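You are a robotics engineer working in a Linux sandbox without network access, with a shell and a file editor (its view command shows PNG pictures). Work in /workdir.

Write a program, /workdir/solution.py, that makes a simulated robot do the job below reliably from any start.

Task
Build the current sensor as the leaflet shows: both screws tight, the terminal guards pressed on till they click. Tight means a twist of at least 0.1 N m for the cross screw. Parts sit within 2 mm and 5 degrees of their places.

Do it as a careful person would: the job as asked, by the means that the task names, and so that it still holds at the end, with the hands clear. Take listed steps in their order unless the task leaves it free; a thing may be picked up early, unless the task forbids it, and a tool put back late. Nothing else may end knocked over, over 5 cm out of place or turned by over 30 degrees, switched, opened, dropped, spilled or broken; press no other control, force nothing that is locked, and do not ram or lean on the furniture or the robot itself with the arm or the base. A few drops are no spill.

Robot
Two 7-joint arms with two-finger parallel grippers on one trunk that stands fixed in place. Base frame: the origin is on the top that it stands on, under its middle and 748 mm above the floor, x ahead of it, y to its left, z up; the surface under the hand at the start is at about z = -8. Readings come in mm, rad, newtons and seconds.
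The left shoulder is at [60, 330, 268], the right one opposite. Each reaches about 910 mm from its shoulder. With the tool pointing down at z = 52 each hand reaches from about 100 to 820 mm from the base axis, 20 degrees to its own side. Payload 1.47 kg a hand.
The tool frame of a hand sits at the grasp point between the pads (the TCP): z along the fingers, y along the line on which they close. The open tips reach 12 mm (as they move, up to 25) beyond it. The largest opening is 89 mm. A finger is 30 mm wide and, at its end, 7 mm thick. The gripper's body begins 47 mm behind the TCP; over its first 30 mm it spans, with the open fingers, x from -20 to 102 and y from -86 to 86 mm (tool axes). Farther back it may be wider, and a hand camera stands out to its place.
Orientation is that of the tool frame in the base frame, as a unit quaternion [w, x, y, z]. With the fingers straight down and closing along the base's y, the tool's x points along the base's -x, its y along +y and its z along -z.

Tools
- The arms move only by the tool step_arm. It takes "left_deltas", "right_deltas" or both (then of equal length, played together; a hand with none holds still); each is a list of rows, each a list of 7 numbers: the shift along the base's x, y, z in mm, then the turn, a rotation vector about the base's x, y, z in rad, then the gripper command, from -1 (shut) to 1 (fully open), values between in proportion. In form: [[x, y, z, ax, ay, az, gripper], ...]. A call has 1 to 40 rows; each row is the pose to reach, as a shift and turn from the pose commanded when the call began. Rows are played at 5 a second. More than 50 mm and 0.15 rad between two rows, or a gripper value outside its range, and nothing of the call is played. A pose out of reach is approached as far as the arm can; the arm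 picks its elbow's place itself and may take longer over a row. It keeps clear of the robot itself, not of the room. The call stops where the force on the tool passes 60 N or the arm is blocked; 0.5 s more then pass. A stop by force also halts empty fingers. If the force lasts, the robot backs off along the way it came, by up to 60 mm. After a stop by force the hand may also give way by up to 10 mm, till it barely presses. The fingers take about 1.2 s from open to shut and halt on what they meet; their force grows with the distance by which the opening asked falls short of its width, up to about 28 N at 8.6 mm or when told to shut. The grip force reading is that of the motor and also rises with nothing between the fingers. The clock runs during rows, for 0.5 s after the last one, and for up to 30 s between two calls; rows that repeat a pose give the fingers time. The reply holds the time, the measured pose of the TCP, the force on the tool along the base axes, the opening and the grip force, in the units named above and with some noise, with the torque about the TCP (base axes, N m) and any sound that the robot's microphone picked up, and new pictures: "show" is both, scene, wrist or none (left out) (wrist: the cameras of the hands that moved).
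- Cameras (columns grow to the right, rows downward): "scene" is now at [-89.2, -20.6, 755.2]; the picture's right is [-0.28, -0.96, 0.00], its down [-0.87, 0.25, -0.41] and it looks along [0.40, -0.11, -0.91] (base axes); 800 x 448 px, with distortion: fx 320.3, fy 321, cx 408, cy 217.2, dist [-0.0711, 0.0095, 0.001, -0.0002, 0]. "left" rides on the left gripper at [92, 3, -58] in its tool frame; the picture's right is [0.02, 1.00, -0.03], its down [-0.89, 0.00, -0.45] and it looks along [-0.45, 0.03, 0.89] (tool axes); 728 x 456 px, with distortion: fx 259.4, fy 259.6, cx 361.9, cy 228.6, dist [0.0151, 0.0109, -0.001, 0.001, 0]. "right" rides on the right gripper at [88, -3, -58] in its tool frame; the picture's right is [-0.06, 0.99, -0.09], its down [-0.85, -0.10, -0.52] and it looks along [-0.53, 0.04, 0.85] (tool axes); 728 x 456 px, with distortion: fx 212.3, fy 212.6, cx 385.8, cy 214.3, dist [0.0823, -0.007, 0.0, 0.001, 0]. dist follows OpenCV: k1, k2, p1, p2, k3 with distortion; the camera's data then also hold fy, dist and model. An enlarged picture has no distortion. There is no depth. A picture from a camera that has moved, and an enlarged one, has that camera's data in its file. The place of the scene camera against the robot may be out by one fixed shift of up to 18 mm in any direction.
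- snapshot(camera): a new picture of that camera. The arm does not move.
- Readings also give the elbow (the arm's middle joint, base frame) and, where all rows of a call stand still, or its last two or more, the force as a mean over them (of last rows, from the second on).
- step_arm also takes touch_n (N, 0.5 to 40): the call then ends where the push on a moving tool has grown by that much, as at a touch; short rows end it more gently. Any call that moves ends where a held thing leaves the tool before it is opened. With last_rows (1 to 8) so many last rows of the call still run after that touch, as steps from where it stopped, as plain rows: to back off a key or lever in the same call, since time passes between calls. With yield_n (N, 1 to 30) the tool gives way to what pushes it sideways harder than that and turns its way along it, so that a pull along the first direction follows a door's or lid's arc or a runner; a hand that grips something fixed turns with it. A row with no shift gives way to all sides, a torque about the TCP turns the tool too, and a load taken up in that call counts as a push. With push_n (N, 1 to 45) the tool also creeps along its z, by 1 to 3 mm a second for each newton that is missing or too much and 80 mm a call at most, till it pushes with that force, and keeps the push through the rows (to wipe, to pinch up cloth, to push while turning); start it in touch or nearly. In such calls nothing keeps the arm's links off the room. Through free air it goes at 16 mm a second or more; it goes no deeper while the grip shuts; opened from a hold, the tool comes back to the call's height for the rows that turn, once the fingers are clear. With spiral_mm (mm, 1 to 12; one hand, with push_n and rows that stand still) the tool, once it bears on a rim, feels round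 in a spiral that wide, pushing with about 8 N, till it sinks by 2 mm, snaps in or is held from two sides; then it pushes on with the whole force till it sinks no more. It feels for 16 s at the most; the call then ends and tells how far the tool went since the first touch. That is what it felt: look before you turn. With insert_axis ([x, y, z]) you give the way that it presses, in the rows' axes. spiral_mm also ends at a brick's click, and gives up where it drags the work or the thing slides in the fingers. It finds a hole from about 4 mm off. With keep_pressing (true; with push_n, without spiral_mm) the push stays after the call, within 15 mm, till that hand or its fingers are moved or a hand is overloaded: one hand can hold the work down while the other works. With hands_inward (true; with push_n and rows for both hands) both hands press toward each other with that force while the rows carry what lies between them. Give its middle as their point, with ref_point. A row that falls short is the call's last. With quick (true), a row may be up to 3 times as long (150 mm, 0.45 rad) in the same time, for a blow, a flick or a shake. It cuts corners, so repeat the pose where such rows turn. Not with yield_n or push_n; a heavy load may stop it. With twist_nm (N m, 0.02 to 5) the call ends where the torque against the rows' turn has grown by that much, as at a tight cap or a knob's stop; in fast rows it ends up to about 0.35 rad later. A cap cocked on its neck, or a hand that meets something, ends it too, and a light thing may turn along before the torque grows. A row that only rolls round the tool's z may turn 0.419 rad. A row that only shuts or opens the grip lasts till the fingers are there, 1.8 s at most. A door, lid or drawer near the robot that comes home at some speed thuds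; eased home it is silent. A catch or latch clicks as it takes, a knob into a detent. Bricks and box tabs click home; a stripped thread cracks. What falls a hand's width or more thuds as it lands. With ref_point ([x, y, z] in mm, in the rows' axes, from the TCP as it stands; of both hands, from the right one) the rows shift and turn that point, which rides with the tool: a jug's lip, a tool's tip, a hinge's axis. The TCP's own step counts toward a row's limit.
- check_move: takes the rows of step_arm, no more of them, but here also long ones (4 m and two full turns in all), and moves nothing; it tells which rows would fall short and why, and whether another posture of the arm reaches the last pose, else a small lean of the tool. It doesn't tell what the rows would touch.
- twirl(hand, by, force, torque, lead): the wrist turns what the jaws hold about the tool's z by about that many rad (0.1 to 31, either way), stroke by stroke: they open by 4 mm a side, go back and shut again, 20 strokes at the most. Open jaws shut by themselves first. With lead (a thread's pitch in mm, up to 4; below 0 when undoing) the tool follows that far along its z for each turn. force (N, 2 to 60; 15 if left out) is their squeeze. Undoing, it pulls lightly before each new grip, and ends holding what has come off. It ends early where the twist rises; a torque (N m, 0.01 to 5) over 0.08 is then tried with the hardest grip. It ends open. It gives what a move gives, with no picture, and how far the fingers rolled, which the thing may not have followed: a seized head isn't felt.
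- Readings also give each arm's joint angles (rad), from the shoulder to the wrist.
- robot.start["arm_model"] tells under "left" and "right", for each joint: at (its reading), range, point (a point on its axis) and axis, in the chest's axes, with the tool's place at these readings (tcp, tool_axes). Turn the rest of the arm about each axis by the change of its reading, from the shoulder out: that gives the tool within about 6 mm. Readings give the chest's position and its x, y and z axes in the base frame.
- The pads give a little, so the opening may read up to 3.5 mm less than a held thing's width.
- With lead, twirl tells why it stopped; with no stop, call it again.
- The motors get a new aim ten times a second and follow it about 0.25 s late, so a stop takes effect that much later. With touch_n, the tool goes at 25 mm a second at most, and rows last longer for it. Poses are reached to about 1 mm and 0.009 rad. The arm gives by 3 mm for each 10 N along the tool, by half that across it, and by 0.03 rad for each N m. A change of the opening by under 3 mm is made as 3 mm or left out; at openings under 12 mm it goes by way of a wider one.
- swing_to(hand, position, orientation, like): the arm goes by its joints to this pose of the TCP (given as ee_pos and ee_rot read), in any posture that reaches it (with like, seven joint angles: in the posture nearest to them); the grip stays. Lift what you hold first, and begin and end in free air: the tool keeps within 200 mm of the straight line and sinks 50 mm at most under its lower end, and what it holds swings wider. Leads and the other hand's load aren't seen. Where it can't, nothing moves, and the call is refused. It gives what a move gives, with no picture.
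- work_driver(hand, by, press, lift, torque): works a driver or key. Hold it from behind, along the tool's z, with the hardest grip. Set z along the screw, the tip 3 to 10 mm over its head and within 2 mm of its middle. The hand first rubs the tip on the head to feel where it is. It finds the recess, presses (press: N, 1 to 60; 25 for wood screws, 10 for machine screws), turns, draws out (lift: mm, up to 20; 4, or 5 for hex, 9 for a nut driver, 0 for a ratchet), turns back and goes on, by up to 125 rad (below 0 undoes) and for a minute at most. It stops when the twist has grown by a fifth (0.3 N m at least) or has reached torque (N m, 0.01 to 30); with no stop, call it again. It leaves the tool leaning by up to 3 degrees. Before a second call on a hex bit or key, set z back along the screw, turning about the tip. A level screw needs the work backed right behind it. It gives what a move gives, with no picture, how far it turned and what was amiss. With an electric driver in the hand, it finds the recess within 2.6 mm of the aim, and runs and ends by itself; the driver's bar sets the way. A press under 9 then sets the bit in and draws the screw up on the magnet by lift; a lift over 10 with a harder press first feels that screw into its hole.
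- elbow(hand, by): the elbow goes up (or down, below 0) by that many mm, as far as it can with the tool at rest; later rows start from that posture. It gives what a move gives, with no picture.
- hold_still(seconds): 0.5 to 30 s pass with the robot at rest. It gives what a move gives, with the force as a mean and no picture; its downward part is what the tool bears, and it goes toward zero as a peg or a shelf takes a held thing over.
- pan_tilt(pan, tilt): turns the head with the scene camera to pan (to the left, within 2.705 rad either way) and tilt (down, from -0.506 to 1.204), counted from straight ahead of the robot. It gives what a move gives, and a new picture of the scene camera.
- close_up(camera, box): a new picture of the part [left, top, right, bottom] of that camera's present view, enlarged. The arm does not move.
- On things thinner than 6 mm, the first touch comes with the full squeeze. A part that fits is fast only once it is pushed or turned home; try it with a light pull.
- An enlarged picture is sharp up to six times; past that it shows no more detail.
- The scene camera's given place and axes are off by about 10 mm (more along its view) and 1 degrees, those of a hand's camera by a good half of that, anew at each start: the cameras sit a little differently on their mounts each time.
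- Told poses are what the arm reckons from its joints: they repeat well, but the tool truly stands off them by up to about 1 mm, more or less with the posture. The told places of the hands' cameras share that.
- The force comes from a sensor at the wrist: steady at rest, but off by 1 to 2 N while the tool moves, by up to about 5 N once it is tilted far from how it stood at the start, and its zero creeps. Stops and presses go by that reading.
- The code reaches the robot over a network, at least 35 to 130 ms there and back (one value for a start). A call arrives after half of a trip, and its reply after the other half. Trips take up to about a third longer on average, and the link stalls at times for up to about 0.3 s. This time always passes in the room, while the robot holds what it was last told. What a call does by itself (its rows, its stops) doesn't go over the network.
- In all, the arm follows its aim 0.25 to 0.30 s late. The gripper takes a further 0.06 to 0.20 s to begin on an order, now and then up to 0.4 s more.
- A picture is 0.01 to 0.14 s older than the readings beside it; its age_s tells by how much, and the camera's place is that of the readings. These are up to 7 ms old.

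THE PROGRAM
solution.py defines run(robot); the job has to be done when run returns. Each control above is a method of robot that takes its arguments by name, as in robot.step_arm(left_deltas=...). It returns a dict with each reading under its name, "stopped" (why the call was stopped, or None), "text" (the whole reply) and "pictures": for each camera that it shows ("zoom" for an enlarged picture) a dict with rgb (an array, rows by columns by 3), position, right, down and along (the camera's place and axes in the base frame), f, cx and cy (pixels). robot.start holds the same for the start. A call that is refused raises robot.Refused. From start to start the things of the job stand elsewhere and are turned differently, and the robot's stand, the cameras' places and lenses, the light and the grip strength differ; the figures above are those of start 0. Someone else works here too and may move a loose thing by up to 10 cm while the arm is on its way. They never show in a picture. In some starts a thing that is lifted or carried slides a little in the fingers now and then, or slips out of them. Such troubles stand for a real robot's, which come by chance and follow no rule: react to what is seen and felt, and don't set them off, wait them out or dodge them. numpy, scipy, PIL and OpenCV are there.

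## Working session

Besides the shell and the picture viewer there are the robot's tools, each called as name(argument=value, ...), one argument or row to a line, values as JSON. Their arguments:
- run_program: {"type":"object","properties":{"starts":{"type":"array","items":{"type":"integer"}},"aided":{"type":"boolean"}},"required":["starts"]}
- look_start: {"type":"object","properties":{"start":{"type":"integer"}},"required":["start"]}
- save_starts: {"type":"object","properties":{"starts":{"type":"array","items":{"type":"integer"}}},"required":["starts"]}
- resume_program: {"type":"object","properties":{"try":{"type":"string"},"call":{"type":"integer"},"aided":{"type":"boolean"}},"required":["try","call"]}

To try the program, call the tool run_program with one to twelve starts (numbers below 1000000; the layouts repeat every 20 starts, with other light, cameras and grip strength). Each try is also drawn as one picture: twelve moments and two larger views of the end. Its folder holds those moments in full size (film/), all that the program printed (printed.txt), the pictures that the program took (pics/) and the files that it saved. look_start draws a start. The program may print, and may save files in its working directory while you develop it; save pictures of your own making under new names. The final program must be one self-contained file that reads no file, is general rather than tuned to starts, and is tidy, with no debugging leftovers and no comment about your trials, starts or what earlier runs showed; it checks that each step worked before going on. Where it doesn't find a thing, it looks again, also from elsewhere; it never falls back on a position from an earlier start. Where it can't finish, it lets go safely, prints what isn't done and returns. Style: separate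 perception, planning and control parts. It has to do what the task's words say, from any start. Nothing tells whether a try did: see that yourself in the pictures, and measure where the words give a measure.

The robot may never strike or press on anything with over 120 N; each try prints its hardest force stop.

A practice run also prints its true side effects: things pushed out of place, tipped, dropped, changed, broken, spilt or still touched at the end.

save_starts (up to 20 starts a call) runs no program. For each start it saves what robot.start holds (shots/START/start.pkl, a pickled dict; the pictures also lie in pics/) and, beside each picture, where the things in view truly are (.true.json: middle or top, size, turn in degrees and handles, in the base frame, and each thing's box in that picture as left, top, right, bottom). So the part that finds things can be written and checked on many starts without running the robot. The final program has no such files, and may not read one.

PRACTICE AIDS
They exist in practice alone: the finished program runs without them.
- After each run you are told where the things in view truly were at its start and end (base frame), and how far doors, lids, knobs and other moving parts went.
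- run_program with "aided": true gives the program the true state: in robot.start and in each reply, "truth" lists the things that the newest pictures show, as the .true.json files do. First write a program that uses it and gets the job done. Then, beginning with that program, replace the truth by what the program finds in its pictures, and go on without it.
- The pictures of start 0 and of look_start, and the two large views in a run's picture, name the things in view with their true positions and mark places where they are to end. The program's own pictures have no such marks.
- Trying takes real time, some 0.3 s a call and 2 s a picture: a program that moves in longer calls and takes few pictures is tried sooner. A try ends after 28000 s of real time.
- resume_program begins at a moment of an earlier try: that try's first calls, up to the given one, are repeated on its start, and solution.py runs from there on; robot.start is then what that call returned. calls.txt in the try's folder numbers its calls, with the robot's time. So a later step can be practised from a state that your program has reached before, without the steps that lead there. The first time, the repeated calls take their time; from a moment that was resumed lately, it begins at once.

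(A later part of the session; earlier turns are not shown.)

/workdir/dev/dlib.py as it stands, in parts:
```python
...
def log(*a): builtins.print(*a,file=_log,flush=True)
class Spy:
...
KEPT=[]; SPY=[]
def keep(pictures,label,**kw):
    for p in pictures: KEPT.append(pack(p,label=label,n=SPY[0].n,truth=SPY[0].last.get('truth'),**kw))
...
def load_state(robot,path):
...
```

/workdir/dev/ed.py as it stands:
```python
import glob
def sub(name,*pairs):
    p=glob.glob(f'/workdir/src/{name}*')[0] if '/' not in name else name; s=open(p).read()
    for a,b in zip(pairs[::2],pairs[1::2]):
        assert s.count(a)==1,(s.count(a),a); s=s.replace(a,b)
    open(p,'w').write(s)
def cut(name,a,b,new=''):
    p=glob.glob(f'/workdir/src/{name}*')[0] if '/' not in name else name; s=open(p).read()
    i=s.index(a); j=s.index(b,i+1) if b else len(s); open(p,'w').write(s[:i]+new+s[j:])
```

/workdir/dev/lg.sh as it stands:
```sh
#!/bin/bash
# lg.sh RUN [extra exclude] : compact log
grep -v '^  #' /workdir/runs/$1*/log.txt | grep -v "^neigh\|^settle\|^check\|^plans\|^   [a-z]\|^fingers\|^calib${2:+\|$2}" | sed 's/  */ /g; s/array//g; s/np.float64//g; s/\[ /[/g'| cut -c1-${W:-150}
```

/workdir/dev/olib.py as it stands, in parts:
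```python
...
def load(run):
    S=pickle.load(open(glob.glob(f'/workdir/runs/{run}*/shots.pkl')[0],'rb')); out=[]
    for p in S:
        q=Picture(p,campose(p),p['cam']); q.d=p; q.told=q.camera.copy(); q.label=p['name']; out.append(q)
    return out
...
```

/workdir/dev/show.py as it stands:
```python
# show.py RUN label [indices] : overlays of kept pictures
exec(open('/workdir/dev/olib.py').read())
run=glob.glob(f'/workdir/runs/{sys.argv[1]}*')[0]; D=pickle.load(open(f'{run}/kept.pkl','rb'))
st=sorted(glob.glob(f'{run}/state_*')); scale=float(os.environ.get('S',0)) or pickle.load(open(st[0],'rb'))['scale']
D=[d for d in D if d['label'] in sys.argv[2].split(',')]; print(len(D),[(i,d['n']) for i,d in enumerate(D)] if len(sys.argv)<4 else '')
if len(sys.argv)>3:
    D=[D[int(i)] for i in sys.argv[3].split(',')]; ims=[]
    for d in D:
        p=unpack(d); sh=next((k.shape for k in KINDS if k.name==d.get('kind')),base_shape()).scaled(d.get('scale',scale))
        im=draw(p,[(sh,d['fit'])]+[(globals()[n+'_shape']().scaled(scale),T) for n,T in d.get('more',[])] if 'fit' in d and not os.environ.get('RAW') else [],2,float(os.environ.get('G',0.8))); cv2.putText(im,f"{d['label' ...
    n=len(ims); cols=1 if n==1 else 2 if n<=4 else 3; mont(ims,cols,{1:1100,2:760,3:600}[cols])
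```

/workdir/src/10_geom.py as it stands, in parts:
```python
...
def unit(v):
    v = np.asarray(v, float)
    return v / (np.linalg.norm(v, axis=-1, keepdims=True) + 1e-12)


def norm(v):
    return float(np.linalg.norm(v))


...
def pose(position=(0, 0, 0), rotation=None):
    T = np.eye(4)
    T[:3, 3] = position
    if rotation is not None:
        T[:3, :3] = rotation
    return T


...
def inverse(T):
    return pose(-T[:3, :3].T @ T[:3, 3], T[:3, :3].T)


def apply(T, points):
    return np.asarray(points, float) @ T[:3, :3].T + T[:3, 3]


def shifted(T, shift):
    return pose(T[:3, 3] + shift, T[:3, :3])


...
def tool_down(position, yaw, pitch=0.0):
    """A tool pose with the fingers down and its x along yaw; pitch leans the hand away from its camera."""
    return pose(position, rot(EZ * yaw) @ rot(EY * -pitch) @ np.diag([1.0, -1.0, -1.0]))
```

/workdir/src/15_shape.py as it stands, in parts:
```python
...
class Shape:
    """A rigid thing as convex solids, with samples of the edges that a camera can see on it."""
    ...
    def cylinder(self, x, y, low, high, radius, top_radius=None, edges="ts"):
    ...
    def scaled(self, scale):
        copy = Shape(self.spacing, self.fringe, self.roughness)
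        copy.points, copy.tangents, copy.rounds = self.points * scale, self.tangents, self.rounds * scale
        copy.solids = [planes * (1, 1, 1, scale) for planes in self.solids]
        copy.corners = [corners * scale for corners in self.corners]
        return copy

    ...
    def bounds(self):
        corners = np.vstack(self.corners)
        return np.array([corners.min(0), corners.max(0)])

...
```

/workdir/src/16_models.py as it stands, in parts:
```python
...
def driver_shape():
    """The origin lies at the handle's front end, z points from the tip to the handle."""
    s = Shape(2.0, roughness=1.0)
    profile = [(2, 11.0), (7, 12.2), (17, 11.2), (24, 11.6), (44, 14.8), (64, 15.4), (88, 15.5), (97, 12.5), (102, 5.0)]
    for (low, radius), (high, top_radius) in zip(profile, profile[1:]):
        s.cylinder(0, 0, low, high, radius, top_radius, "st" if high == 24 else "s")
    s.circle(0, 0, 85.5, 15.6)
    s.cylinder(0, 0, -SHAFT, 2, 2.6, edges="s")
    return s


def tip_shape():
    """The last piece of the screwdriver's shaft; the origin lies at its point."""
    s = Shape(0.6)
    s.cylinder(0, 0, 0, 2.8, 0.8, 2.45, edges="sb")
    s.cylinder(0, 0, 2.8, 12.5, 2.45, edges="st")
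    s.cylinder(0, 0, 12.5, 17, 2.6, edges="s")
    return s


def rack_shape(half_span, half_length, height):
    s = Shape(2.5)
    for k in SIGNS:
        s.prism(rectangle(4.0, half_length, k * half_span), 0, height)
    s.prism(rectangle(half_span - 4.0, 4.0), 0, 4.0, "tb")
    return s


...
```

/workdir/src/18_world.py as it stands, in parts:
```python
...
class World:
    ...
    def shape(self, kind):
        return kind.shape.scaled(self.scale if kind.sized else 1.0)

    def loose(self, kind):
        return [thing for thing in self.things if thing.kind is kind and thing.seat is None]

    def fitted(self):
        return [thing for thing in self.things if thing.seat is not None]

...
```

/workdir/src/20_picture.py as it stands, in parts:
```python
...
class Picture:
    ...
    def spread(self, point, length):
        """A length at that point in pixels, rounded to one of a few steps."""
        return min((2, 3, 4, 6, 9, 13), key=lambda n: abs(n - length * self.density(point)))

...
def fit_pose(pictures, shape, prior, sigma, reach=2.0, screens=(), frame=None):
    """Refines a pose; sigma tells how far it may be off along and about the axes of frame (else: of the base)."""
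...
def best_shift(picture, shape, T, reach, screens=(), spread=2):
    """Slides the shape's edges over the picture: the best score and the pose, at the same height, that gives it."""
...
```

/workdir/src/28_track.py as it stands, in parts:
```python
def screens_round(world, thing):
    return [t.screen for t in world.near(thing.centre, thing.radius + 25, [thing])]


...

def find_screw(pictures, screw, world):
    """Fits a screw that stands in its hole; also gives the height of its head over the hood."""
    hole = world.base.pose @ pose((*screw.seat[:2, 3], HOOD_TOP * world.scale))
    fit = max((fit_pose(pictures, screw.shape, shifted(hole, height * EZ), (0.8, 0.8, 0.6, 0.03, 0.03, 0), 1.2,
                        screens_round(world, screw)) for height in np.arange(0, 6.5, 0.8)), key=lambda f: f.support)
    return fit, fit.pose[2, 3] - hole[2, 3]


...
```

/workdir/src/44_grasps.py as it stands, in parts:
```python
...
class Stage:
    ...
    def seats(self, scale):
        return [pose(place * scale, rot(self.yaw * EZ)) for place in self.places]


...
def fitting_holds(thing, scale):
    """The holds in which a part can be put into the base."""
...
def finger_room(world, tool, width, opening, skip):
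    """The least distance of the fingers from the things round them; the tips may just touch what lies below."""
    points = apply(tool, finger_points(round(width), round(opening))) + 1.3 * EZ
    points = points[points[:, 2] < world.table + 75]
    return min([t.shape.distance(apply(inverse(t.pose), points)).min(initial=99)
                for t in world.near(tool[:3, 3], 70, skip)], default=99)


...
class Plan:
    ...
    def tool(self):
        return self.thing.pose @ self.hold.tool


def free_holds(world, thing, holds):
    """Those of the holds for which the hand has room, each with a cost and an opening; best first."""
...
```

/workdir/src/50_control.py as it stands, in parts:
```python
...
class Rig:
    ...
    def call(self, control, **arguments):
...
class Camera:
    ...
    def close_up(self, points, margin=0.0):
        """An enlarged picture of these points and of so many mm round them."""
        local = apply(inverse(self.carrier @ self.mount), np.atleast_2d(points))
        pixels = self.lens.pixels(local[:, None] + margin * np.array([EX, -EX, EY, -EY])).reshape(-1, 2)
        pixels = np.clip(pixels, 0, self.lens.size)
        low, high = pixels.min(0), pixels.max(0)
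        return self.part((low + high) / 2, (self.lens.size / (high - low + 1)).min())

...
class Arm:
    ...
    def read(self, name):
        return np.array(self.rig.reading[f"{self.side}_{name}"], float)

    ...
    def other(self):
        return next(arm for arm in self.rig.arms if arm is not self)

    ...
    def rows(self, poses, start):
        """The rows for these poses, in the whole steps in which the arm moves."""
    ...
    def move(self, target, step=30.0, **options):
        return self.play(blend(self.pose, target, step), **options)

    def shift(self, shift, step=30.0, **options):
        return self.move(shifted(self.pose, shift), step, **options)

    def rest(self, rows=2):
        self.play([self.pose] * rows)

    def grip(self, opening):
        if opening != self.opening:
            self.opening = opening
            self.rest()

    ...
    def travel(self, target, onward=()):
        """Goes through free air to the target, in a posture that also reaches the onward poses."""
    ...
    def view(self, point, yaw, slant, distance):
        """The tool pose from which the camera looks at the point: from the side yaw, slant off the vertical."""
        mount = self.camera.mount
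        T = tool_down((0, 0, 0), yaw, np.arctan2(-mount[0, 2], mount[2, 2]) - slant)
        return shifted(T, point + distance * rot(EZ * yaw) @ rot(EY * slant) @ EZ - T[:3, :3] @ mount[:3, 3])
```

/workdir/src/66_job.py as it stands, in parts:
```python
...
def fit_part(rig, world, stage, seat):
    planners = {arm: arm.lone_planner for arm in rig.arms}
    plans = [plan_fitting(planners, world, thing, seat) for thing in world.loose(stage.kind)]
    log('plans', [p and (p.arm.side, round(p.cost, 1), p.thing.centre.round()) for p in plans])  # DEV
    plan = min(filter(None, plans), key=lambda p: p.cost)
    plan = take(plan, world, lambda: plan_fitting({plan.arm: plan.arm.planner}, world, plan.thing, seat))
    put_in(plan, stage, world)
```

View /workdir/pics/m.png

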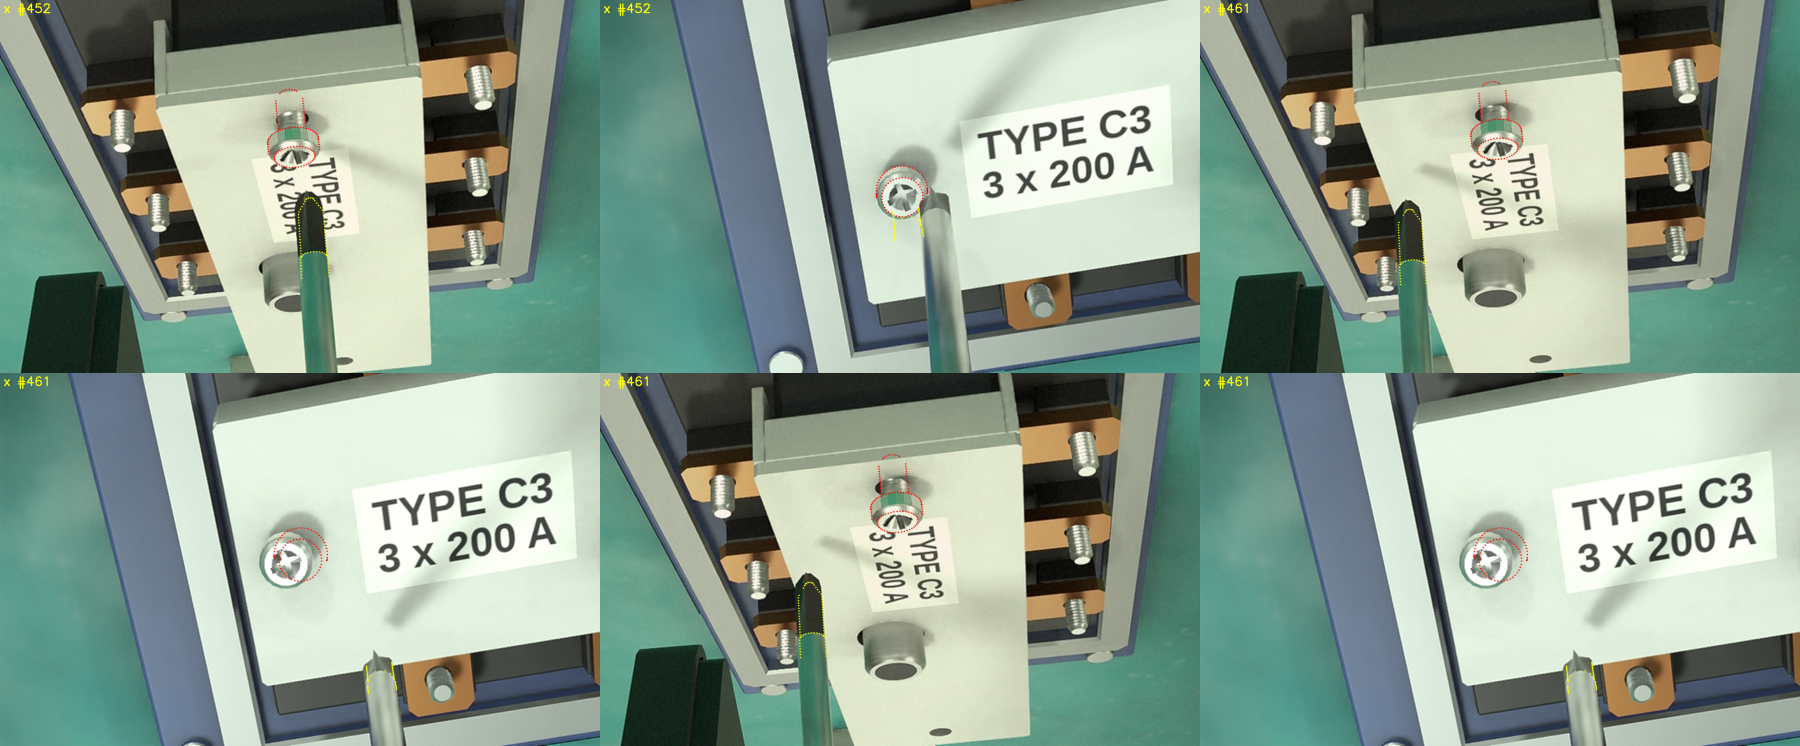

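```bash
cd /workdir && cat runs/023*/log.txt | sed 's/  */ /g' | grep -v "close_up\|in reach" | sed -n '/#436/,/#457/p' | cut -c1-170 | sed 's/_deltas//'; RAW=1 python3 dev/show.py 023 held,near 0,1,2,3
```

```text
4 
```

View /workdir/pics/m.png

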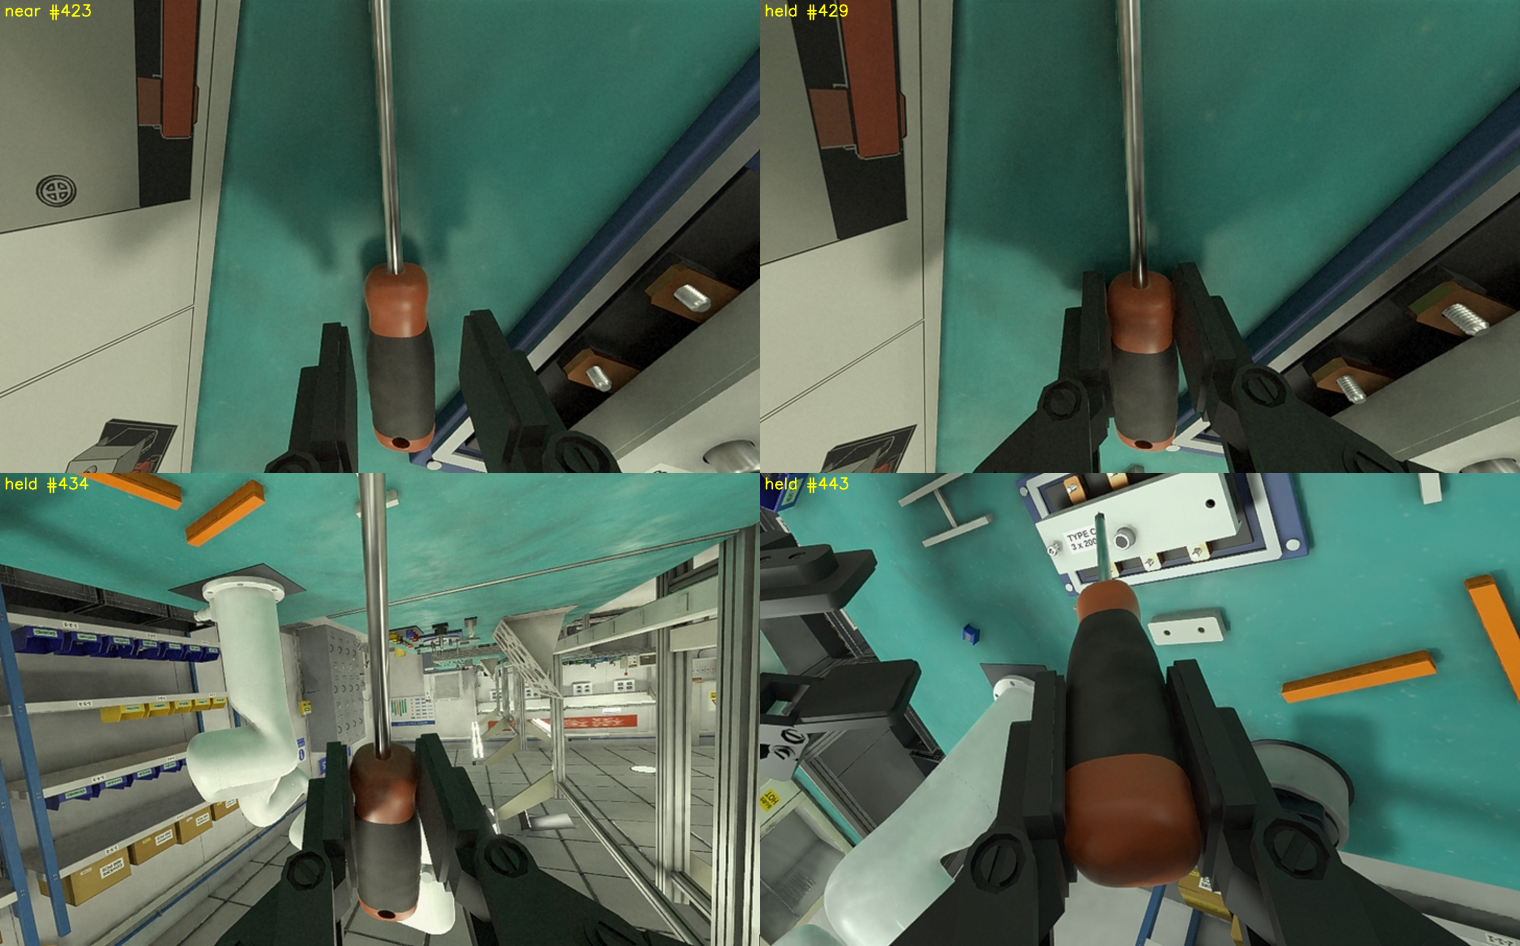

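```bash
cd /workdir && cat runs/023*/log.txt | sed 's/  */ /g' | grep -v "close_up\|in reach" | sed -n '/#437/,/#457/p' | grep '#' | sed 's/.*->//' | cut -c1-90; grep -o "{'name': 'cross screwdriver[^}]*}" runs/018*/log.txt; python3 -c "
import json,glob
for s in (2,5,9):
    f=glob.glob(f'/workdir/shots/{s}/pics/*scene*.true.json')[0]; d=json.load(open(f)); d=d if isinstance(d,list) else d.get('things',d); print([t for t in d if 'driver' in t['name']])"
```

```text
 [314.6, -76.7, 346.9] F[-0.4, 0.4, 0.1] M[-0.03, -0.07, -0.05] g46.8 
 [327.3, -41.1, 277.0] F[-0.4, 0.2, -0.1] M[0.01, -0.08, -0.05] g46.8 
 [326.7, -36.7, 267.5] F[-0.4, 0.5, 0.3] M[-0.06, -0.06, -0.05] g46.8 
 [326.7, -36.6, 267.9] F[-0.3, -1.8, 0.4] M[-0.17, -0.04, -0.1] g27.6 
 [341.1, 5.5, 219.3] F[0.3, 0.2, -0.6] M[-0.11, 0.08, -0.15] g45.2 
 [363.7, 80.3, 263.5] F[-0.3, 0.0, -1.1] M[-0.17, 0.07, -0.08] g45.2 
 [310.2, 410.1, 319.9] F[-0.2, 0.4, -0.4] M[-0.06, -0.02, -0.01] g45.2 [ 0.84 -1.08 -0.64 
 [311.3, 133.2, 248.3] F[-0.5, 0.5, 0.1] M[-0.05, -0.08, -0.01] g27.6 
 [313.3, 132.8, 229.9] F[-0.6, 0.3, 0.3] M[-0.02, -0.1, -0.01] g27.6 
 [320.7, 250.9, 159.6] F[0.0, -0.1, -0.4] M[-0.03, 0.0, -0.04] g45.2 
 [320.7, 250.9, 159.8] F[-0.1, -0.2, -0.4] M[-0.03, -0.01, -0.05] g45.2 
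 [310.9, 132.9, 225.1] F[-0.5, 0.2, 0.2] M[-0.01, -0.09, -0.01] g27.6 
 [310.9, 132.8, 224.8] F[-0.5, 0.0, 0.1] M[-0.03, -0.07, -0.01] g27.6 
 [305.4, 124.2, 216.2] F[-0.6, 0.1, 0.1] M[-0.06, -0.09, -0.01] g27.2 turned: 0.0 | stoppe
{'name': 'cross screwdriver', 'centre': [447.0, 68.0, 13.0], 'size': [188.0, 31.0, 28.0], 'yaw': -58.0, 'tilt': 0, 'foot_top_z': [-1.0, 27.0], 'handles': [[419.0, 113.0, 13.0]]}
[{'name': 'cross screwdriver', 'centre': [460.0, 104.0, 7.0], 'size': [189.0, 31.0, 29.0], 'yaw': -103.0, 'tilt': 0, 'foot_top_z': [-7.0, 21.0], 'handles': [[473.0, 155.0, 7.0]], 'box': [453, 143, 511, 183]}]
[{'name': 'cross screwdriver', 'centre': [475.0, 24.0, 10.0], 'size': [202.0, 33.0, 30.0], 'yaw': -83.0, 'tilt': 0, 'foot_top_z': [-6.0, 25.0], 'handles': [[468.0, 79.0, 9.0]], 'box': [322, 171, 395, 191]}]
[{'name': 'cross screwdriver', 'centre': [447.0, 68.0, 13.0], 'size': [188.0, 31.0, 28.0], 'yaw': -58.0, 'tilt': 0, 'foot_top_z': [-1.0, 27.0], 'handles': [[419.0, 112.0, 13.0]], 'box': [373, 155, 439, 178]}]
```

```bash
cd /workdir/dev && python3 - <<'E'
from ed import *
cut('16','def tip_shape','def rack_shape(','''def tip_shape():
    """The last piece of the screwdriver's shaft; the origin lies at its point."""
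    s = Shape(0.6)
    s.cylinder(0, 0, 0, 3.2, 0.6, 2.45, edges="sb")
    s.cylinder(0, 0, 3.2, 13.6, 2.45, edges="st")
    s.cylinder(0, 0, 13.6, 30, 2.6, edges="s")
    return s


''')
cut('28','def find_screw',None,'''def triangulate(pictures, shape, guess, reach, screens=()):
    """Finds a small upright shape within reach of a guess: in the first picture, then along that ray in the second."""
    spreads = [p.spread(guess[:3, 3], 0.6) for p in pictures]
    point = best_shift(pictures[0], shape, guess, reach, screens, spreads[0])[1][:3, 3]
    ray = unit(point - pictures[0].eye)
    guesses = [pose(point + ray * (depth + (guess[:3, 3] - point) @ ray)) for depth in np.arange(-reach, reach, 0.5)]
    T = max(guesses, key=lambda T: best_shift(pictures[1], shape, T, 0, spread=spreads[1])[0])
    return fit_pose(pictures, shape, T, (1, 1, 1, 0.03, 0.03, 0), 1.2, screens)


def find_screw(pictures, screw, world):
    """Fits a screw that stands in its hole; also gives the height of its head over the hood."""
    hole = world.base.pose @ pose((*screw.seat[:2, 3], HOOD_TOP * world.scale))
    fit = max((triangulate(pictures, screw.shape, shifted(hole, height * EZ), 9, screens_round(world, screw))
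               for height in (0, 4)), key=lambda f: f.support)
    return fit, fit.pose[2, 3] - hole[2, 3]


def find_tip(pictures, driver, scale):
    """Fits the tip of the held screwdriver, which may have slid or swivelled between the pads."""
    return triangulate(pictures, tip_shape().scaled(scale), driver.pose @ pose((0, 0, driver.shape.bounds[0, 2])), 16)
''')
sub('16','''    s.cylinder(0, 0, -SHAFT, 2, 2.6, edges="s")
''','''    s.cylinder(0, 0, -SHAFT, 2, 2.6, edges="s")
    s.corners = [corners * (0.92, 1, 1) for corners in s.corners]
''','"""The origin lies at the handle\'s front end, z points from the tip to the handle."""','"""The origin lies at the handle\'s front end, z points from the tip to the handle, which is flatter along x."""')
E
cd /workdir; cat > solution.py <<'E'
exec(open('/workdir/dev/dlib.py').read())
def run(robot):
    robot=Spy(robot); SPY.append(robot); rig,world=load_state(robot,'/workdir/runs/023_start109/state_7.pkl')
    try:
        driver=world.loose(DRIVER)[0]; helper,arm=rig.arms; arm.load=driver; arm.load_pose=driver.lp
        screw=[t for t in world.fitted() if t.kind is SCREW][0]; head=apply(screw.pose,(0,0,HEAD_HEIGHT-1))
        def see():
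            driver.pose=arm.pose@arm.load_pose
            ps=[helper.camera.close_up(head+12*EZ,28),arm.camera.close_up(head+8*EZ,22)]
            f,h=find_screw(ps,screw,world); t=find_tip(ps,driver,world.scale)
            keep(ps,'x',fit=f.pose,kind='screw',more=[('tip',t.pose)])
            d=apply(f.pose,(0,0,HEAD_HEIGHT*world.scale))-t.pose[:3,3]
            log('screw',round(f.support,2),round(h,2),'tip',round(t.support,2),(inverse(arm.pose)@t.pose)[:3,3],'to head',d,[(t['centre'],t['yaw']) for t in robot.last.get('truth',[]) if t['name'] in('cross screw','current sensor base')][1:])
            return d
        for k in range(5):
            for j in range(2): arm.shift(see()+5*EZ,touch_n=3)
            r=rig.call('work_driver',hand=arm.side,by=60,press=10,lift=4,torque=0.25); see()
            arm.shift(10*EZ); tip=apply(arm.pose,(0,0,168)); arm.move(tool_down(tip+168*EZ,0.0))
            if r['stopped']: break
        see()
    except Exception: log(traceback.format_exc()); print('FAILED')
    pickle.dump(KEPT,open('kept.pkl','wb'))
E
```

```text
(no output)
```

resume_program(
  try="023_start109",
  call=450,
  aided=true,
)

```text
start 109: the program ran to its end; ended at 533 s after 14 calls; force stops 0; side effects: cs driver is still touched; picture: runs/024_start109/film.png
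truly, at the start (base frame, mm): steel core middle [298.0, 234.0, 10.0], turned -73.0 degrees; copper bar middle [309.0, 366.0, 1.0], turned -79.0 degrees; sensing block middle [198.0, 369.0, 6.0], turned 144.0 degrees; steel core middle [428.0, 419.0, 10.0], turned 142.0 degrees; copper bar middle [370.0, 304.0, 13.0], turned -88.0 degrees; sensing block middle [88.0, 122.0, 6.0], turned -179.0 degrees; steel core middle [213.0, -17.0, 10.0], turned 46.0 degrees; copper bar middle [366.0, 263.0, 13.0], turned -79.0 degrees; sensing block middle [9.0, 190.0, 6.0], turned -94.0 degrees; long circuit board middle [209.0, -265.0, 8.0], turned -165.0 degrees; sensor hood middle [469.0, -199.0, 10.0], turned 6.0 degrees; terminal guard middle [172.0, -151.0, 6.0], turned -165.0 degrees; terminal guard middle [141.0, -64.0, 6.0], turned 111.0 degrees; leaflet middle [605.0, 130.0, 136.0], turned -82.0 degrees; cross screwdriver middle [447.0, 68.0, 13.0], turned -58.0 degrees; current sensor base middle [316.0, 65.0, 25.0], turned -86.0 degrees
truly, at the end (base frame, mm): copper bar middle [317.0, 66.0, 21.0], turned -86.0 degrees; sensing block middle [198.0, 369.0, 6.0], turned 144.0 degrees; copper bar middle [320.0, 24.0, 21.0], turned 94.0 degrees; sensing block middle [88.0, 122.0, 6.0], turned -179.0 degrees; copper bar middle [315.0, 107.0, 21.0], turned -86.0 degrees; sensing block middle [9.0, 190.0, 6.0], turned -94.0 degrees; long circuit board middle [317.0, 66.0, 46.0], turned -86.0 degrees; sensor hood middle [317.0, 65.0, 35.0], turned -86.0 degrees; cross screw middle [221.0, 173.0, 3.0], turned 99.0 degrees; terminal guard middle [172.0, -151.0, 6.0], turned -165.0 degrees; cross screw middle [313.0, 134.0, 47.0], turned -72.0 degrees; terminal guard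 middle [141.0, -64.0, 6.0], turned 111.0 degrees; cross screwdriver middle [303.0, 119.0, 150.0], turned 103.0 degrees; current sensor base middle [317.0, 66.0, 25.0], turned -86.0 degrees; leaflet middle [605.0, 130.0, 136.0], turned -82.0 degrees; capacitor middle [593.0, 414.0, 22.0], turned -81.0 degrees
```

```bash
cd /workdir && cat runs/024*/log.txt | sed 's/  */ /g' | grep "^held\|^screw\|work_dr\|Error\|File\|STATE"| cut -c1-260 ; S=0.98 python3 dev/show.py 024 x 2,3,4,5,-2,-1
```

```text
screw 0.75 4.63 tip 0.68 [ 2.24 3.97 169.12] to head [-2.45 5.18 -6.04] [([313.0, 134.0, 47.0], -72.0), ([317.0, 65.0, 25.0], -86.0)]
screw 0.76 4.64 tip 0.76 [ 1.88 -8.84 163.15] to head [ -0.09 -12.22 -10.7 ] [([313.0, 134.0, 47.0], -72.0), ([317.0, 65.0, 25.0], -86.0)]
 #458 t527.9 work_driver hand=right by=60 press=10 lift=4 torque=0.25 -> [309.4, 120.2, 216.5] F[-0.6, 0.2, 0.0] M[-0.01, -0.09, -0.01] g27.2 turned: 0.0 | stopped: the bit has found no recess
screw 0.76 4.49 tip 0.67 [ -0.49 1.08 169.31] to head [ 8.6 17.41 7.34] [([313.0, 134.0, 47.0], -72.0), ([317.0, 66.0, 25.0], -86.0)]
screw 0.85 4.48 tip 0.58 [ -0.78 -0.13 169.36] to head [10.64 18.53 -2.75] [([313.0, 134.0, 47.0], -72.0), ([317.0, 66.0, 25.0], -86.0)]
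8 
```

View /workdir/pics/m.png

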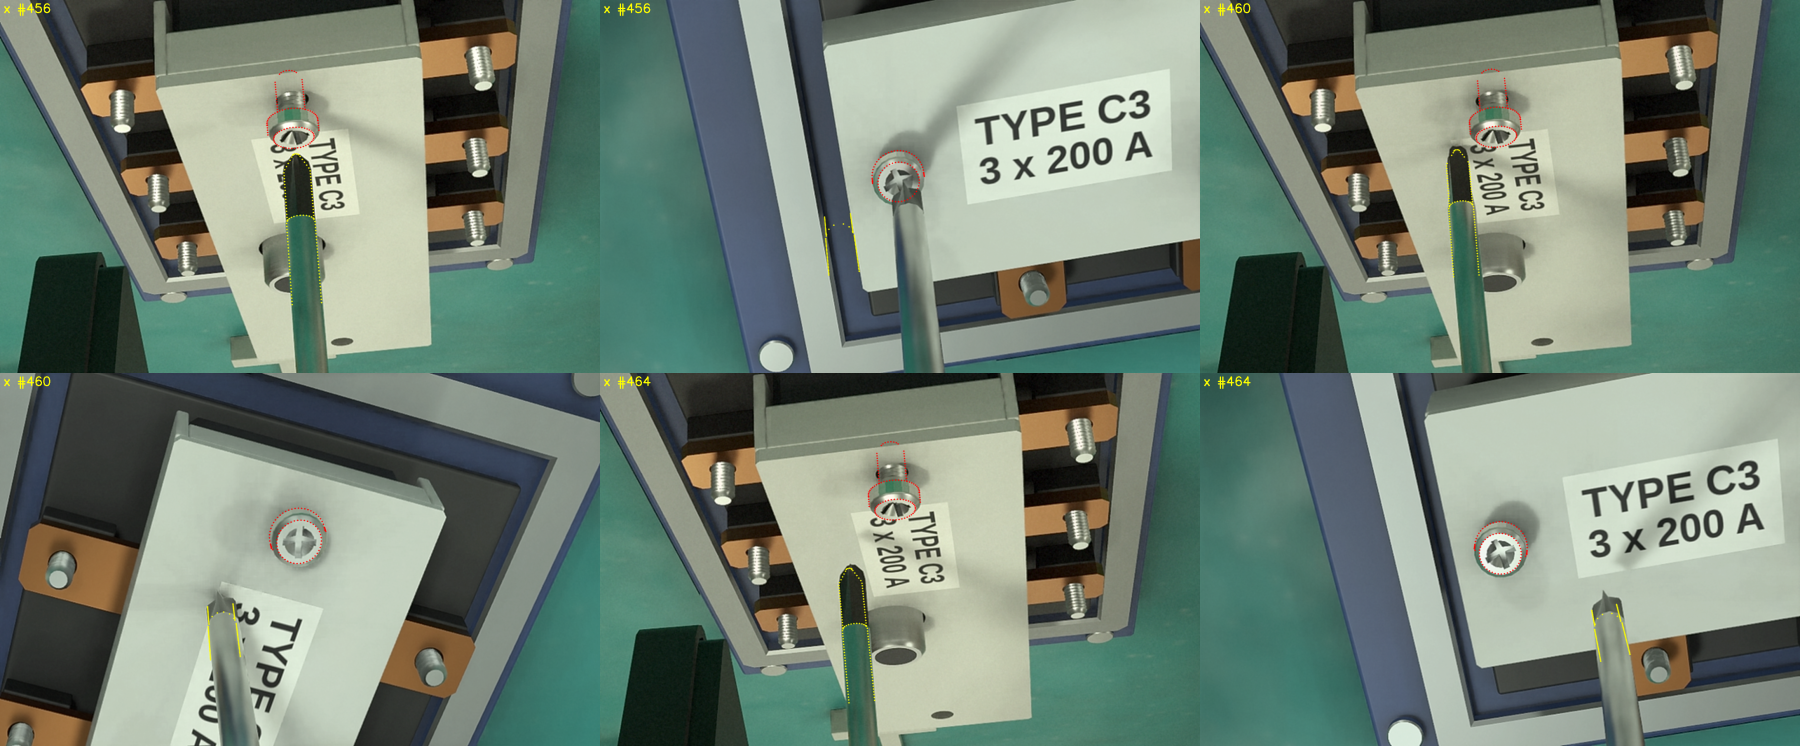

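```bash
cd /workdir/dev && python3 - <<'E'
from ed import *
sub('16','''    s.cylinder(0, 0, 13.6, 30, 2.6, edges="s")
''','''    s.spacing = 1.5
    s.cylinder(0, 0, 13.6, SHAFT - 25, 2.6, edges="s")
''','"""The last piece of the screwdriver\'s shaft; the','"""The screwdriver\'s shaft; the')
cut('28','def triangulate',None,'''def triangulate(pictures, shape, guess, anchor, reach, screens=()):
    """Finds a round shape that points at anchor, near a guessed point: in one picture, then along that ray in the other."""
    def pointing(point):
        return pose(point, rot(np.cross(EZ, unit(anchor - point))))

    spreads = [p.spread(guess, 0.6) for p in pictures]
    point = best_shift(pictures[0], shape, pointing(guess), reach, screens, spreads[0])[1][:3, 3]
    ray = unit(point - pictures[0].eye)
    guesses = [pointing(point + ray * (depth + (guess - point) @ ray)) for depth in np.arange(-reach, reach, 0.5)]
    T = max(guesses, key=lambda T: best_shift(pictures[1], shape, T, 0, spread=spreads[1])[0] - 0.01 * norm(T[:3, 3] - guess))
    return fit_pose(pictures, shape, T, (1, 1, 1, 0.02, 0.02, 0), 1.2, screens, pose(T[:3, 3]))


def find_screw(pictures, screw, world):
    """Fits a screw that stands in its hole; also gives the height of its head over the hood."""
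    hole = apply(world.base.pose, (*screw.seat[:2, 3], HOOD_TOP * world.scale))
    fit = max((triangulate(pictures, screw.shape, hole + height * EZ, hole + 1e4 * EZ, 9, screens_round(world, screw))
               for height in (0, 4)), key=lambda f: f.support)
    return fit, fit.pose[2, 3] - hole[2]


def find_tip(pictures, guess, tool, scale):
    """Fits the shaft of the held screwdriver, which may have slid or swivelled between the pads."""
    return triangulate(pictures, tip_shape().scaled(scale), guess, tool[:3, 3], 14)
''')
E
cd /workdir; python3 - <<'E'
s=open('solution.py').read()
s=s.replace("find_tip(ps,driver,world.scale)","find_tip(ps,apply(arm.pose,(0,0,169)),arm.pose,world.scale)").replace("arm.camera.close_up(head+8*EZ,22)","arm.camera.close_up([head,head+60*EZ],14)")
s=s.replace("        for k in range(5):","        arm.move(tool_down(arm.pose[:3,3]+4*EZ,0.55)); helper.travel(helper.view(head,QUARTER+0.55,1.05,250)); helper.rest(1)\n        for k in range(5):").replace("tool_down(tip+168*EZ,0.0)","tool_down(tip+168*EZ,0.55)")
open('solution.py','w').write(s)
E
```

```text
(no output)
```

resume_program(
  try="023_start109",
  call=450,
  aided=true,
)

```text
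start 109: the program ran to its end; ended at 682 s after 54 calls; force stops 0; side effects: cs driver is still touched; picture: runs/025_start109/film.png
truly, at the start (base frame, mm): steel core middle [298.0, 234.0, 10.0], turned -73.0 degrees; copper bar middle [309.0, 366.0, 1.0], turned -79.0 degrees; sensing block middle [198.0, 369.0, 6.0], turned 144.0 degrees; steel core middle [428.0, 419.0, 10.0], turned 142.0 degrees; copper bar middle [370.0, 304.0, 13.0], turned -88.0 degrees; sensing block middle [88.0, 122.0, 6.0], turned -179.0 degrees; steel core middle [213.0, -17.0, 10.0], turned 46.0 degrees; copper bar middle [366.0, 263.0, 13.0], turned -79.0 degrees; sensing block middle [9.0, 190.0, 6.0], turned -94.0 degrees; long circuit board middle [209.0, -265.0, 8.0], turned -165.0 degrees; sensor hood middle [469.0, -199.0, 10.0], turned 6.0 degrees; terminal guard middle [172.0, -151.0, 6.0], turned -165.0 degrees; terminal guard middle [141.0, -64.0, 6.0], turned 111.0 degrees; leaflet middle [605.0, 130.0, 136.0], turned -82.0 degrees; cross screwdriver middle [447.0, 68.0, 13.0], turned -58.0 degrees; current sensor base middle [316.0, 65.0, 25.0], turned -86.0 degrees
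truly, at the end (base frame, mm): copper bar middle [314.0, 60.0, 21.0], turned -84.0 degrees; sensing block middle [198.0, 369.0, 6.0], turned 144.0 degrees; copper bar middle [319.0, 19.0, 21.0], turned 96.0 degrees; sensing block middle [88.0, 122.0, 6.0], turned -179.0 degrees; copper bar middle [311.0, 102.0, 21.0], turned -84.0 degrees; sensing block middle [9.0, 190.0, 6.0], turned -94.0 degrees; long circuit board middle [315.0, 60.0, 46.0], turned -84.0 degrees; sensor hood middle [315.0, 61.0, 35.0], turned -84.0 degrees; cross screw middle [221.0, 173.0, 3.0], turned 99.0 degrees; terminal guard middle [172.0, -151.0, 6.0], turned -165.0 degrees; cross screw middle [308.0, 129.0, 42.0], turned 175.0 degrees; terminal guard middle [141.0, -64.0, 6.0], turned 111.0 degrees; cross screwdriver middle [294.0, 134.0, 151.0], turned 170.0 degrees; current sensor base middle [315.0, 60.0, 25.0], turned -84.0 degrees; leaflet middle [605.0, 130.0, 136.0], turned -82.0 degrees; capacitor middle [544.0, 406.0, 22.0], turned -80.0 degrees
```

```bash
cd /workdir && cat runs/025*/log.txt | sed 's/  */ /g' | grep "^held\|^screw\|work_dr\|Error\|File\|STATE"| cut -c1-260
```

```text
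screw 0.81 4.87 tip 0.66 [ 2.02 4.35 169.26] to head [-4.06 4.3 -9.57] [([313.0, 134.0, 47.0], -72.0), ([317.0, 65.0, 25.0], -86.0)]
screw 0.76 4.97 tip 0.67 [ 2.27 4.23 169.19] to head [-0.27 -0.51 -4.62] [([313.0, 134.0, 47.0], -72.0), ([317.0, 65.0, 25.0], -86.0)]
 #465 t537.0 work_driver hand=right by=60 press=10 lift=4 torque=0.25 -> [307.6, 129.0, 224.8] F[-0.9, 0.2, -0.8] M[0.0, -0.15, -0.01] g27.2 turned: 11.589
screw 0.78 3.38 tip 0.63 [ -4.18 0.67 168.38] to head [ 0.28 0.18 -2.87] [([308.0, 129.0, 45.0], 11.0), ([315.0, 60.0, 25.0], -84.0)]
screw 0.8 3.19 tip 0.62 [ -3.27 0.44 168.59] to head [ 1.54 4.97 -13.49] [([308.0, 129.0, 45.0], 11.0), ([315.0, 60.0, 25.0], -84.0)]
screw 0.79 3.12 tip 0.66 [ -2.95 0.86 168.9 ] to head [-0.35 -0.05 -5.45] [([308.0, 129.0, 45.0], 11.0), ([315.0, 60.0, 25.0], -84.0)]
 #476 t591.5 work_driver hand=right by=60 press=10 lift=4 torque=0.25 -> [305.7, 125.0, 222.4] F[-0.8, 0.2, -0.8] M[-0.02, -0.13, -0.02] g27.2 turned: 11.973
screw 0.64 0.6 tip 0.64 [ -7.71 -1.33 168.13] to head [ 1.54 2.11 -3.4 ] [([308.0, 129.0, 44.0], 24.0), ([315.0, 60.0, 25.0], -84.0)]
screw 0.81 1.31 tip 0.63 [ -6.72 -1.18 168.49] to head [ 7.13 11.73 -13.02] [([308.0, 129.0, 44.0], 24.0), ([315.0, 60.0, 25.0], -84.0)]
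screw 0.77 1.35 tip 0.66 [ -7. -1.34 168.67] to head [ 0.05 -0.38 -5.4 ] [([308.0, 129.0, 44.0], 24.0), ([315.0, 60.0, 25.0], -84.0)]
 #487 t653.5 work_driver hand=right by=60 press=10 lift=4 torque=0.25 -> [305.5, 125.8, 221.8] F[-0.6, 0.4, -0.9] M[-0.03, -0.11, -0.01] g27.2 turned: 11.065
screw 0.61 -0.73 tip 0.64 [-10.01 -1.01 167.8 ] to head [ 1.94 2.22 -4.32] [([308.0, 129.0, 42.0], -154.0), ([315.0, 60.0, 25.0], -84.0)]
screw 0.66 0.01 tip 0.63 [ -8.99 -0.56 167.81] to head [ 6.78 16.01 -13.07] [([308.0, 129.0, 42.0], -154.0), ([315.0, 60.0, 25.0], -84.0)]
screw 0.72 -0.93 tip 0.66 [ -8.94 -0.84 168.17] to head [ 0.07 -0.16 -6.36] [([308.0, 129.0, 42.0], -154.0), ([315.0, 60.0, 25.0], -84.0)]
 #498 t676.6 work_driver hand=right by=60 press=10 lift=4 torque=0.25 -> [307.9, 128.9, 216.5] F[-0.7, 0.5, 0.7] M[-0.08, -0.15, -0.02] g27.2 turned: 0.349 | stopped: the twist has grown
screw 0.66 -1.11 tip 0.7 [ -8.86 0.39 167.45] to head [ 1.42 -0.85 0.19] [([308.0, 129.0, 42.0], 175.0), ([315.0, 60.0, 25.0], -84.0)]
screw 0.71 0.01 tip 0.65 [ -9.01 -0.55 168.34] to head [17.08 1.02 -8.42] [([308.0, 129.0, 42.0], 175.0), ([315.0, 60.0, 25.0], -84.0)]
```

```bash
cd /workdir
cat > solution.py <<'E'
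exec(open('/workdir/dev/dlib.py').read())
def run(robot):
    robot=Spy(robot); SPY.append(robot); rig,world=load_state(robot,'/workdir/runs/016_start109/state_6.pkl')
    try:
        stage=STAGES[6]
        for seat in stage.seats(world.scale):
            for g in world.loose(GUARD):
                log([(round(c,1),o,[round(finger_room(world,world.base.pose@seat@s@h.tool,h.width,h.width+3,[g]),1) for s in GUARD.symmetries]) for c,h,o in free_holds(world,g,fitting_holds(g,world.scale))])
            fit_part(rig,world,stage,seat)
            g=[t for t in world.fitted() if t.kind is GUARD and norm(t.seat[:2,3]-seat[:2,3])<3][0]
            arm=min(rig.arms,key=lambda a:a.pose[2,3])
            def see():
                p=arm.camera.close_up(apply(g.pose,g.shape.box),15)
                f=max((fit_pose([p],g.shape,shifted(world.base.pose@g.seat,-d*EZ),(.3,.3,1,.03,.03,0.003),1.2,screens_round(world,g)) for d in range(-2,9)),key=lambda f:f.support)
                keep([p],'x',fit=f.pose,kind=GUARD.name); log('guard',f.support,(inverse(world.base.pose)@f.pose)[:3,3],[(t['centre'],t['yaw'],t['tilt']) for t in robot.last.get('truth',[]) if t['name']==GUARD.name])
            see(); arm.grip(0)
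            top=apply(world.base.pose@seat,(0,0,GUARD_HEIGHT))
            arm.move(pose(top+30*EZ,arm.pose[:3,:3])); arm.shift(-15*EZ,touch_n=3); see()
            r=rig.call('step_arm',**arm.rows([arm.pose]*15,arm.pose),push_n=45); log(r['text'][-300:],[k for k in r if not k.startswith(('left','right'))])
            arm.shift(60*EZ); arm.rest(1); see()
    except Exception: log(traceback.format_exc()); print('FAILED')
    pickle.dump(KEPT,open('kept.pkl','wb'))
E
```

```text
(no output)
```

resume_program(
  try="016_start109",
  call=410,
  aided=true,
)

```text
start 109: the program ran to its end; ended at 463 s after 58 calls; force stops 0; side effects: none; picture: runs/026_start109/film.png
truly, at the start (base frame, mm): steel core middle [298.0, 234.0, 10.0], turned -73.0 degrees; copper bar middle [309.0, 366.0, 1.0], turned -79.0 degrees; sensing block middle [198.0, 369.0, 6.0], turned 144.0 degrees; steel core middle [428.0, 419.0, 10.0], turned 142.0 degrees; copper bar middle [370.0, 304.0, 13.0], turned -88.0 degrees; sensing block middle [88.0, 122.0, 6.0], turned -179.0 degrees; steel core middle [213.0, -17.0, 10.0], turned 46.0 degrees; copper bar middle [366.0, 263.0, 13.0], turned -79.0 degrees; sensing block middle [9.0, 190.0, 6.0], turned -94.0 degrees; long circuit board middle [209.0, -265.0, 8.0], turned -165.0 degrees; sensor hood middle [469.0, -199.0, 10.0], turned 6.0 degrees; terminal guard middle [172.0, -151.0, 6.0], turned -165.0 degrees; terminal guard middle [141.0, -64.0, 6.0], turned 111.0 degrees; leaflet middle [605.0, 130.0, 136.0], turned -82.0 degrees; cross screwdriver middle [447.0, 68.0, 13.0], turned -58.0 degrees; current sensor base middle [316.0, 65.0, 25.0], turned -86.0 degrees
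truly, at the end (base frame, mm): copper bar middle [318.0, 64.0, 21.0], turned -87.0 degrees; sensing block middle [198.0, 369.0, 6.0], turned 144.0 degrees; copper bar middle [321.0, 23.0, 21.0], turned 93.0 degrees; sensing block middle [88.0, 122.0, 6.0], turned -179.0 degrees; copper bar middle [316.0, 106.0, 21.0], turned -87.0 degrees; sensing block middle [9.0, 190.0, 6.0], turned -94.0 degrees; long circuit board middle [318.0, 64.0, 46.0], turned -87.0 degrees; sensor hood middle [319.0, 64.0, 35.0], turned -87.0 degrees; cross screw middle [221.0, 173.0, 3.0], turned 99.0 degrees; terminal guard middle [158.0, -249.0, 6.0], turned -169.0 degrees; cross screw middle [315.0, 133.0, 47.0], turned -72.0 degrees; terminal guard middle [278.0, 62.0, 30.0], turned 93.0 degrees; current sensor base middle [318.0, 64.0, 25.0], turned -87.0 degrees; cross screwdriver middle [447.0, 68.0, 13.0], turned -58.0 degrees
FAILED
```

```bash
cd /workdir && W=260 dev/lg.sh 026; grep -A14 -m1 '^crept T' runs/026*/log.txt | grep '#.*->' | sed 's/  */ /g;s/_deltas//' | cut -c1-200
```

```text
[((-0.3), (22.840669169503876), [(-0.2), (-0.2)]), ((-0.3), (22.840669169503876), [(-0.2), (-0.2)]), ((0.4), (22.840669169503876), [(-0.2), (-0.2)]), ((0.4), (22.840669169503876), [(-0.2), (-0.2)]), ((0.4), (22.840669169503876), [(-0.2), (-0.2)]), ((0.4), (22.
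[((-0.3), (22.840669169503876), [(-0.2), (-0.2)]), ((-0.3), (22.840669169503876), [(-0.2), (-0.2)]), ((0.4), (22.840669169503876), [(-0.2), (-0.2)]), ((0.4), (22.840669169503876), [(-0.2), (-0.2)]), ((0.4), (22.840669169503876), [(-0.2), (-0.2)]), ((0.4), (22.
look terminal guard 0.7631776758669949 0.7292884641772311 [1.12 0.31 0.41]
at grasp (([0.74, -0.23, 0.09]), ([-0., -0., 0.]))
held 0.73 [-0.19 0.27 -0.27] [-4.93 -13.79 4.75] at [0.22 0.27 33.62] doubt [0.11 0.05 0.18]
slid? 0.7145899117078804 0.7823238737891114
held 0.71 [0.06 -0.24 -0.04] [-3.5 -0.66 -0.56] at [0.28 0.02 33.58] doubt [0.12 0.05 0.19]
base 0.78 [-1.04 0.58 0.01] [0.15 0.28 -4.53]
crept False (([-0.81, 0.24, -7.41]), ([0., -0., 0.]))
slid? 0.7138848753590658 0.820983035364319
held 0.82 [0.7 -0.02 0.19] [-2.28 -6.06 2.14] at [0.98 0. 33.77] doubt [0.11 0.05 0.23]
base 0.71 [0.06 -0.17 -0.15] [-0.22 0.14 0.04]
crept False (([0.09, 0.36, 0.81]), ([-0. , 0.01, 0. ]))
base 0.74 [0.91 0.51 -0.16] [0.6 -0.35 -5.29]
seated 0.6 (([-0.15, 0.95, -3.55]), ([0.02, -0. , 0. ]))
guard 0.6587168918078385 [0.29 -41.15 13.21] [([172.0, -151.0, 6.0], -165.0, 0), ([277.0, 63.0, 31.0], 94.0, 0)]
guard 0.6958028729476351 [0.88 -40.59 12.89] [([172.0, -151.0, 6.0], -165.0, 0), ([278.0, 62.0, 31.0], 94.0, 0)]
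843, -1.086, -0.635, 2.354, -0.56, 1.745, 0.4]
right_elbow: [-76.1, -529.0, 442.0]
left joints allow a turn about the tool's z of: [2.443, -3.665]
chest position: [0.1, -0.0, 268.0]
chest axes: [[1.0, 0.0, 0.0004], [0.0, 1.0, 0.0001], [-0.0004, -0.0001, 1.0]]
head pan, tilt: [0.0, 1.148]
heard: snap ['stopped', 'text', 't', 'chest position', 'chest axes', 'head pan, tilt', 'heard', 'truth', 'pictures']
guard 0.7775416424058798 [-0.58 -40.52 17.33] [([172.0, -151.0, 6.0], -165.0, 0), ([278.0, 62.0, 30.0], 93.0, 0)]
[((-0.3), (22.840669169503876), [(-0.2), (-0.2)]), ((-0.3), (22.840669169503876), [(-0.2), (-0.2)]), ((0.4), (22.840669169503876), [(-0.2), (-0.2)]), ((0.4), (22.840669169503876), [(-0.2), (-0.2)]), ((0.4), (22.840669169503876), [(-0.2), (-0.2)]), ((0.4), (22.
look terminal guard 0.8150753514991007 0.8630121521698862 [-0.23 1.21 3.97]
Traceback (most recent call last):
 File "solution.py", line 9, in run
 fit_part(rig,world,stage,seat)
 ~~~~~~~~^^^^^^^^^^^^^^^^^^^^^^
 File "/workdir/src/66_job.py", line 33, in fit_part
 plan = take(plan, world, lambda: plan_fitting({plan.arm: plan.arm.planner}, world, plan.thing, seat))
 File "/workdir/src/64_handle.py", line 53, in take
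 raise Lost(f"the {thing.kind.name} has been moved")
<run_path>.Lost: the terminal guard has been moved
```

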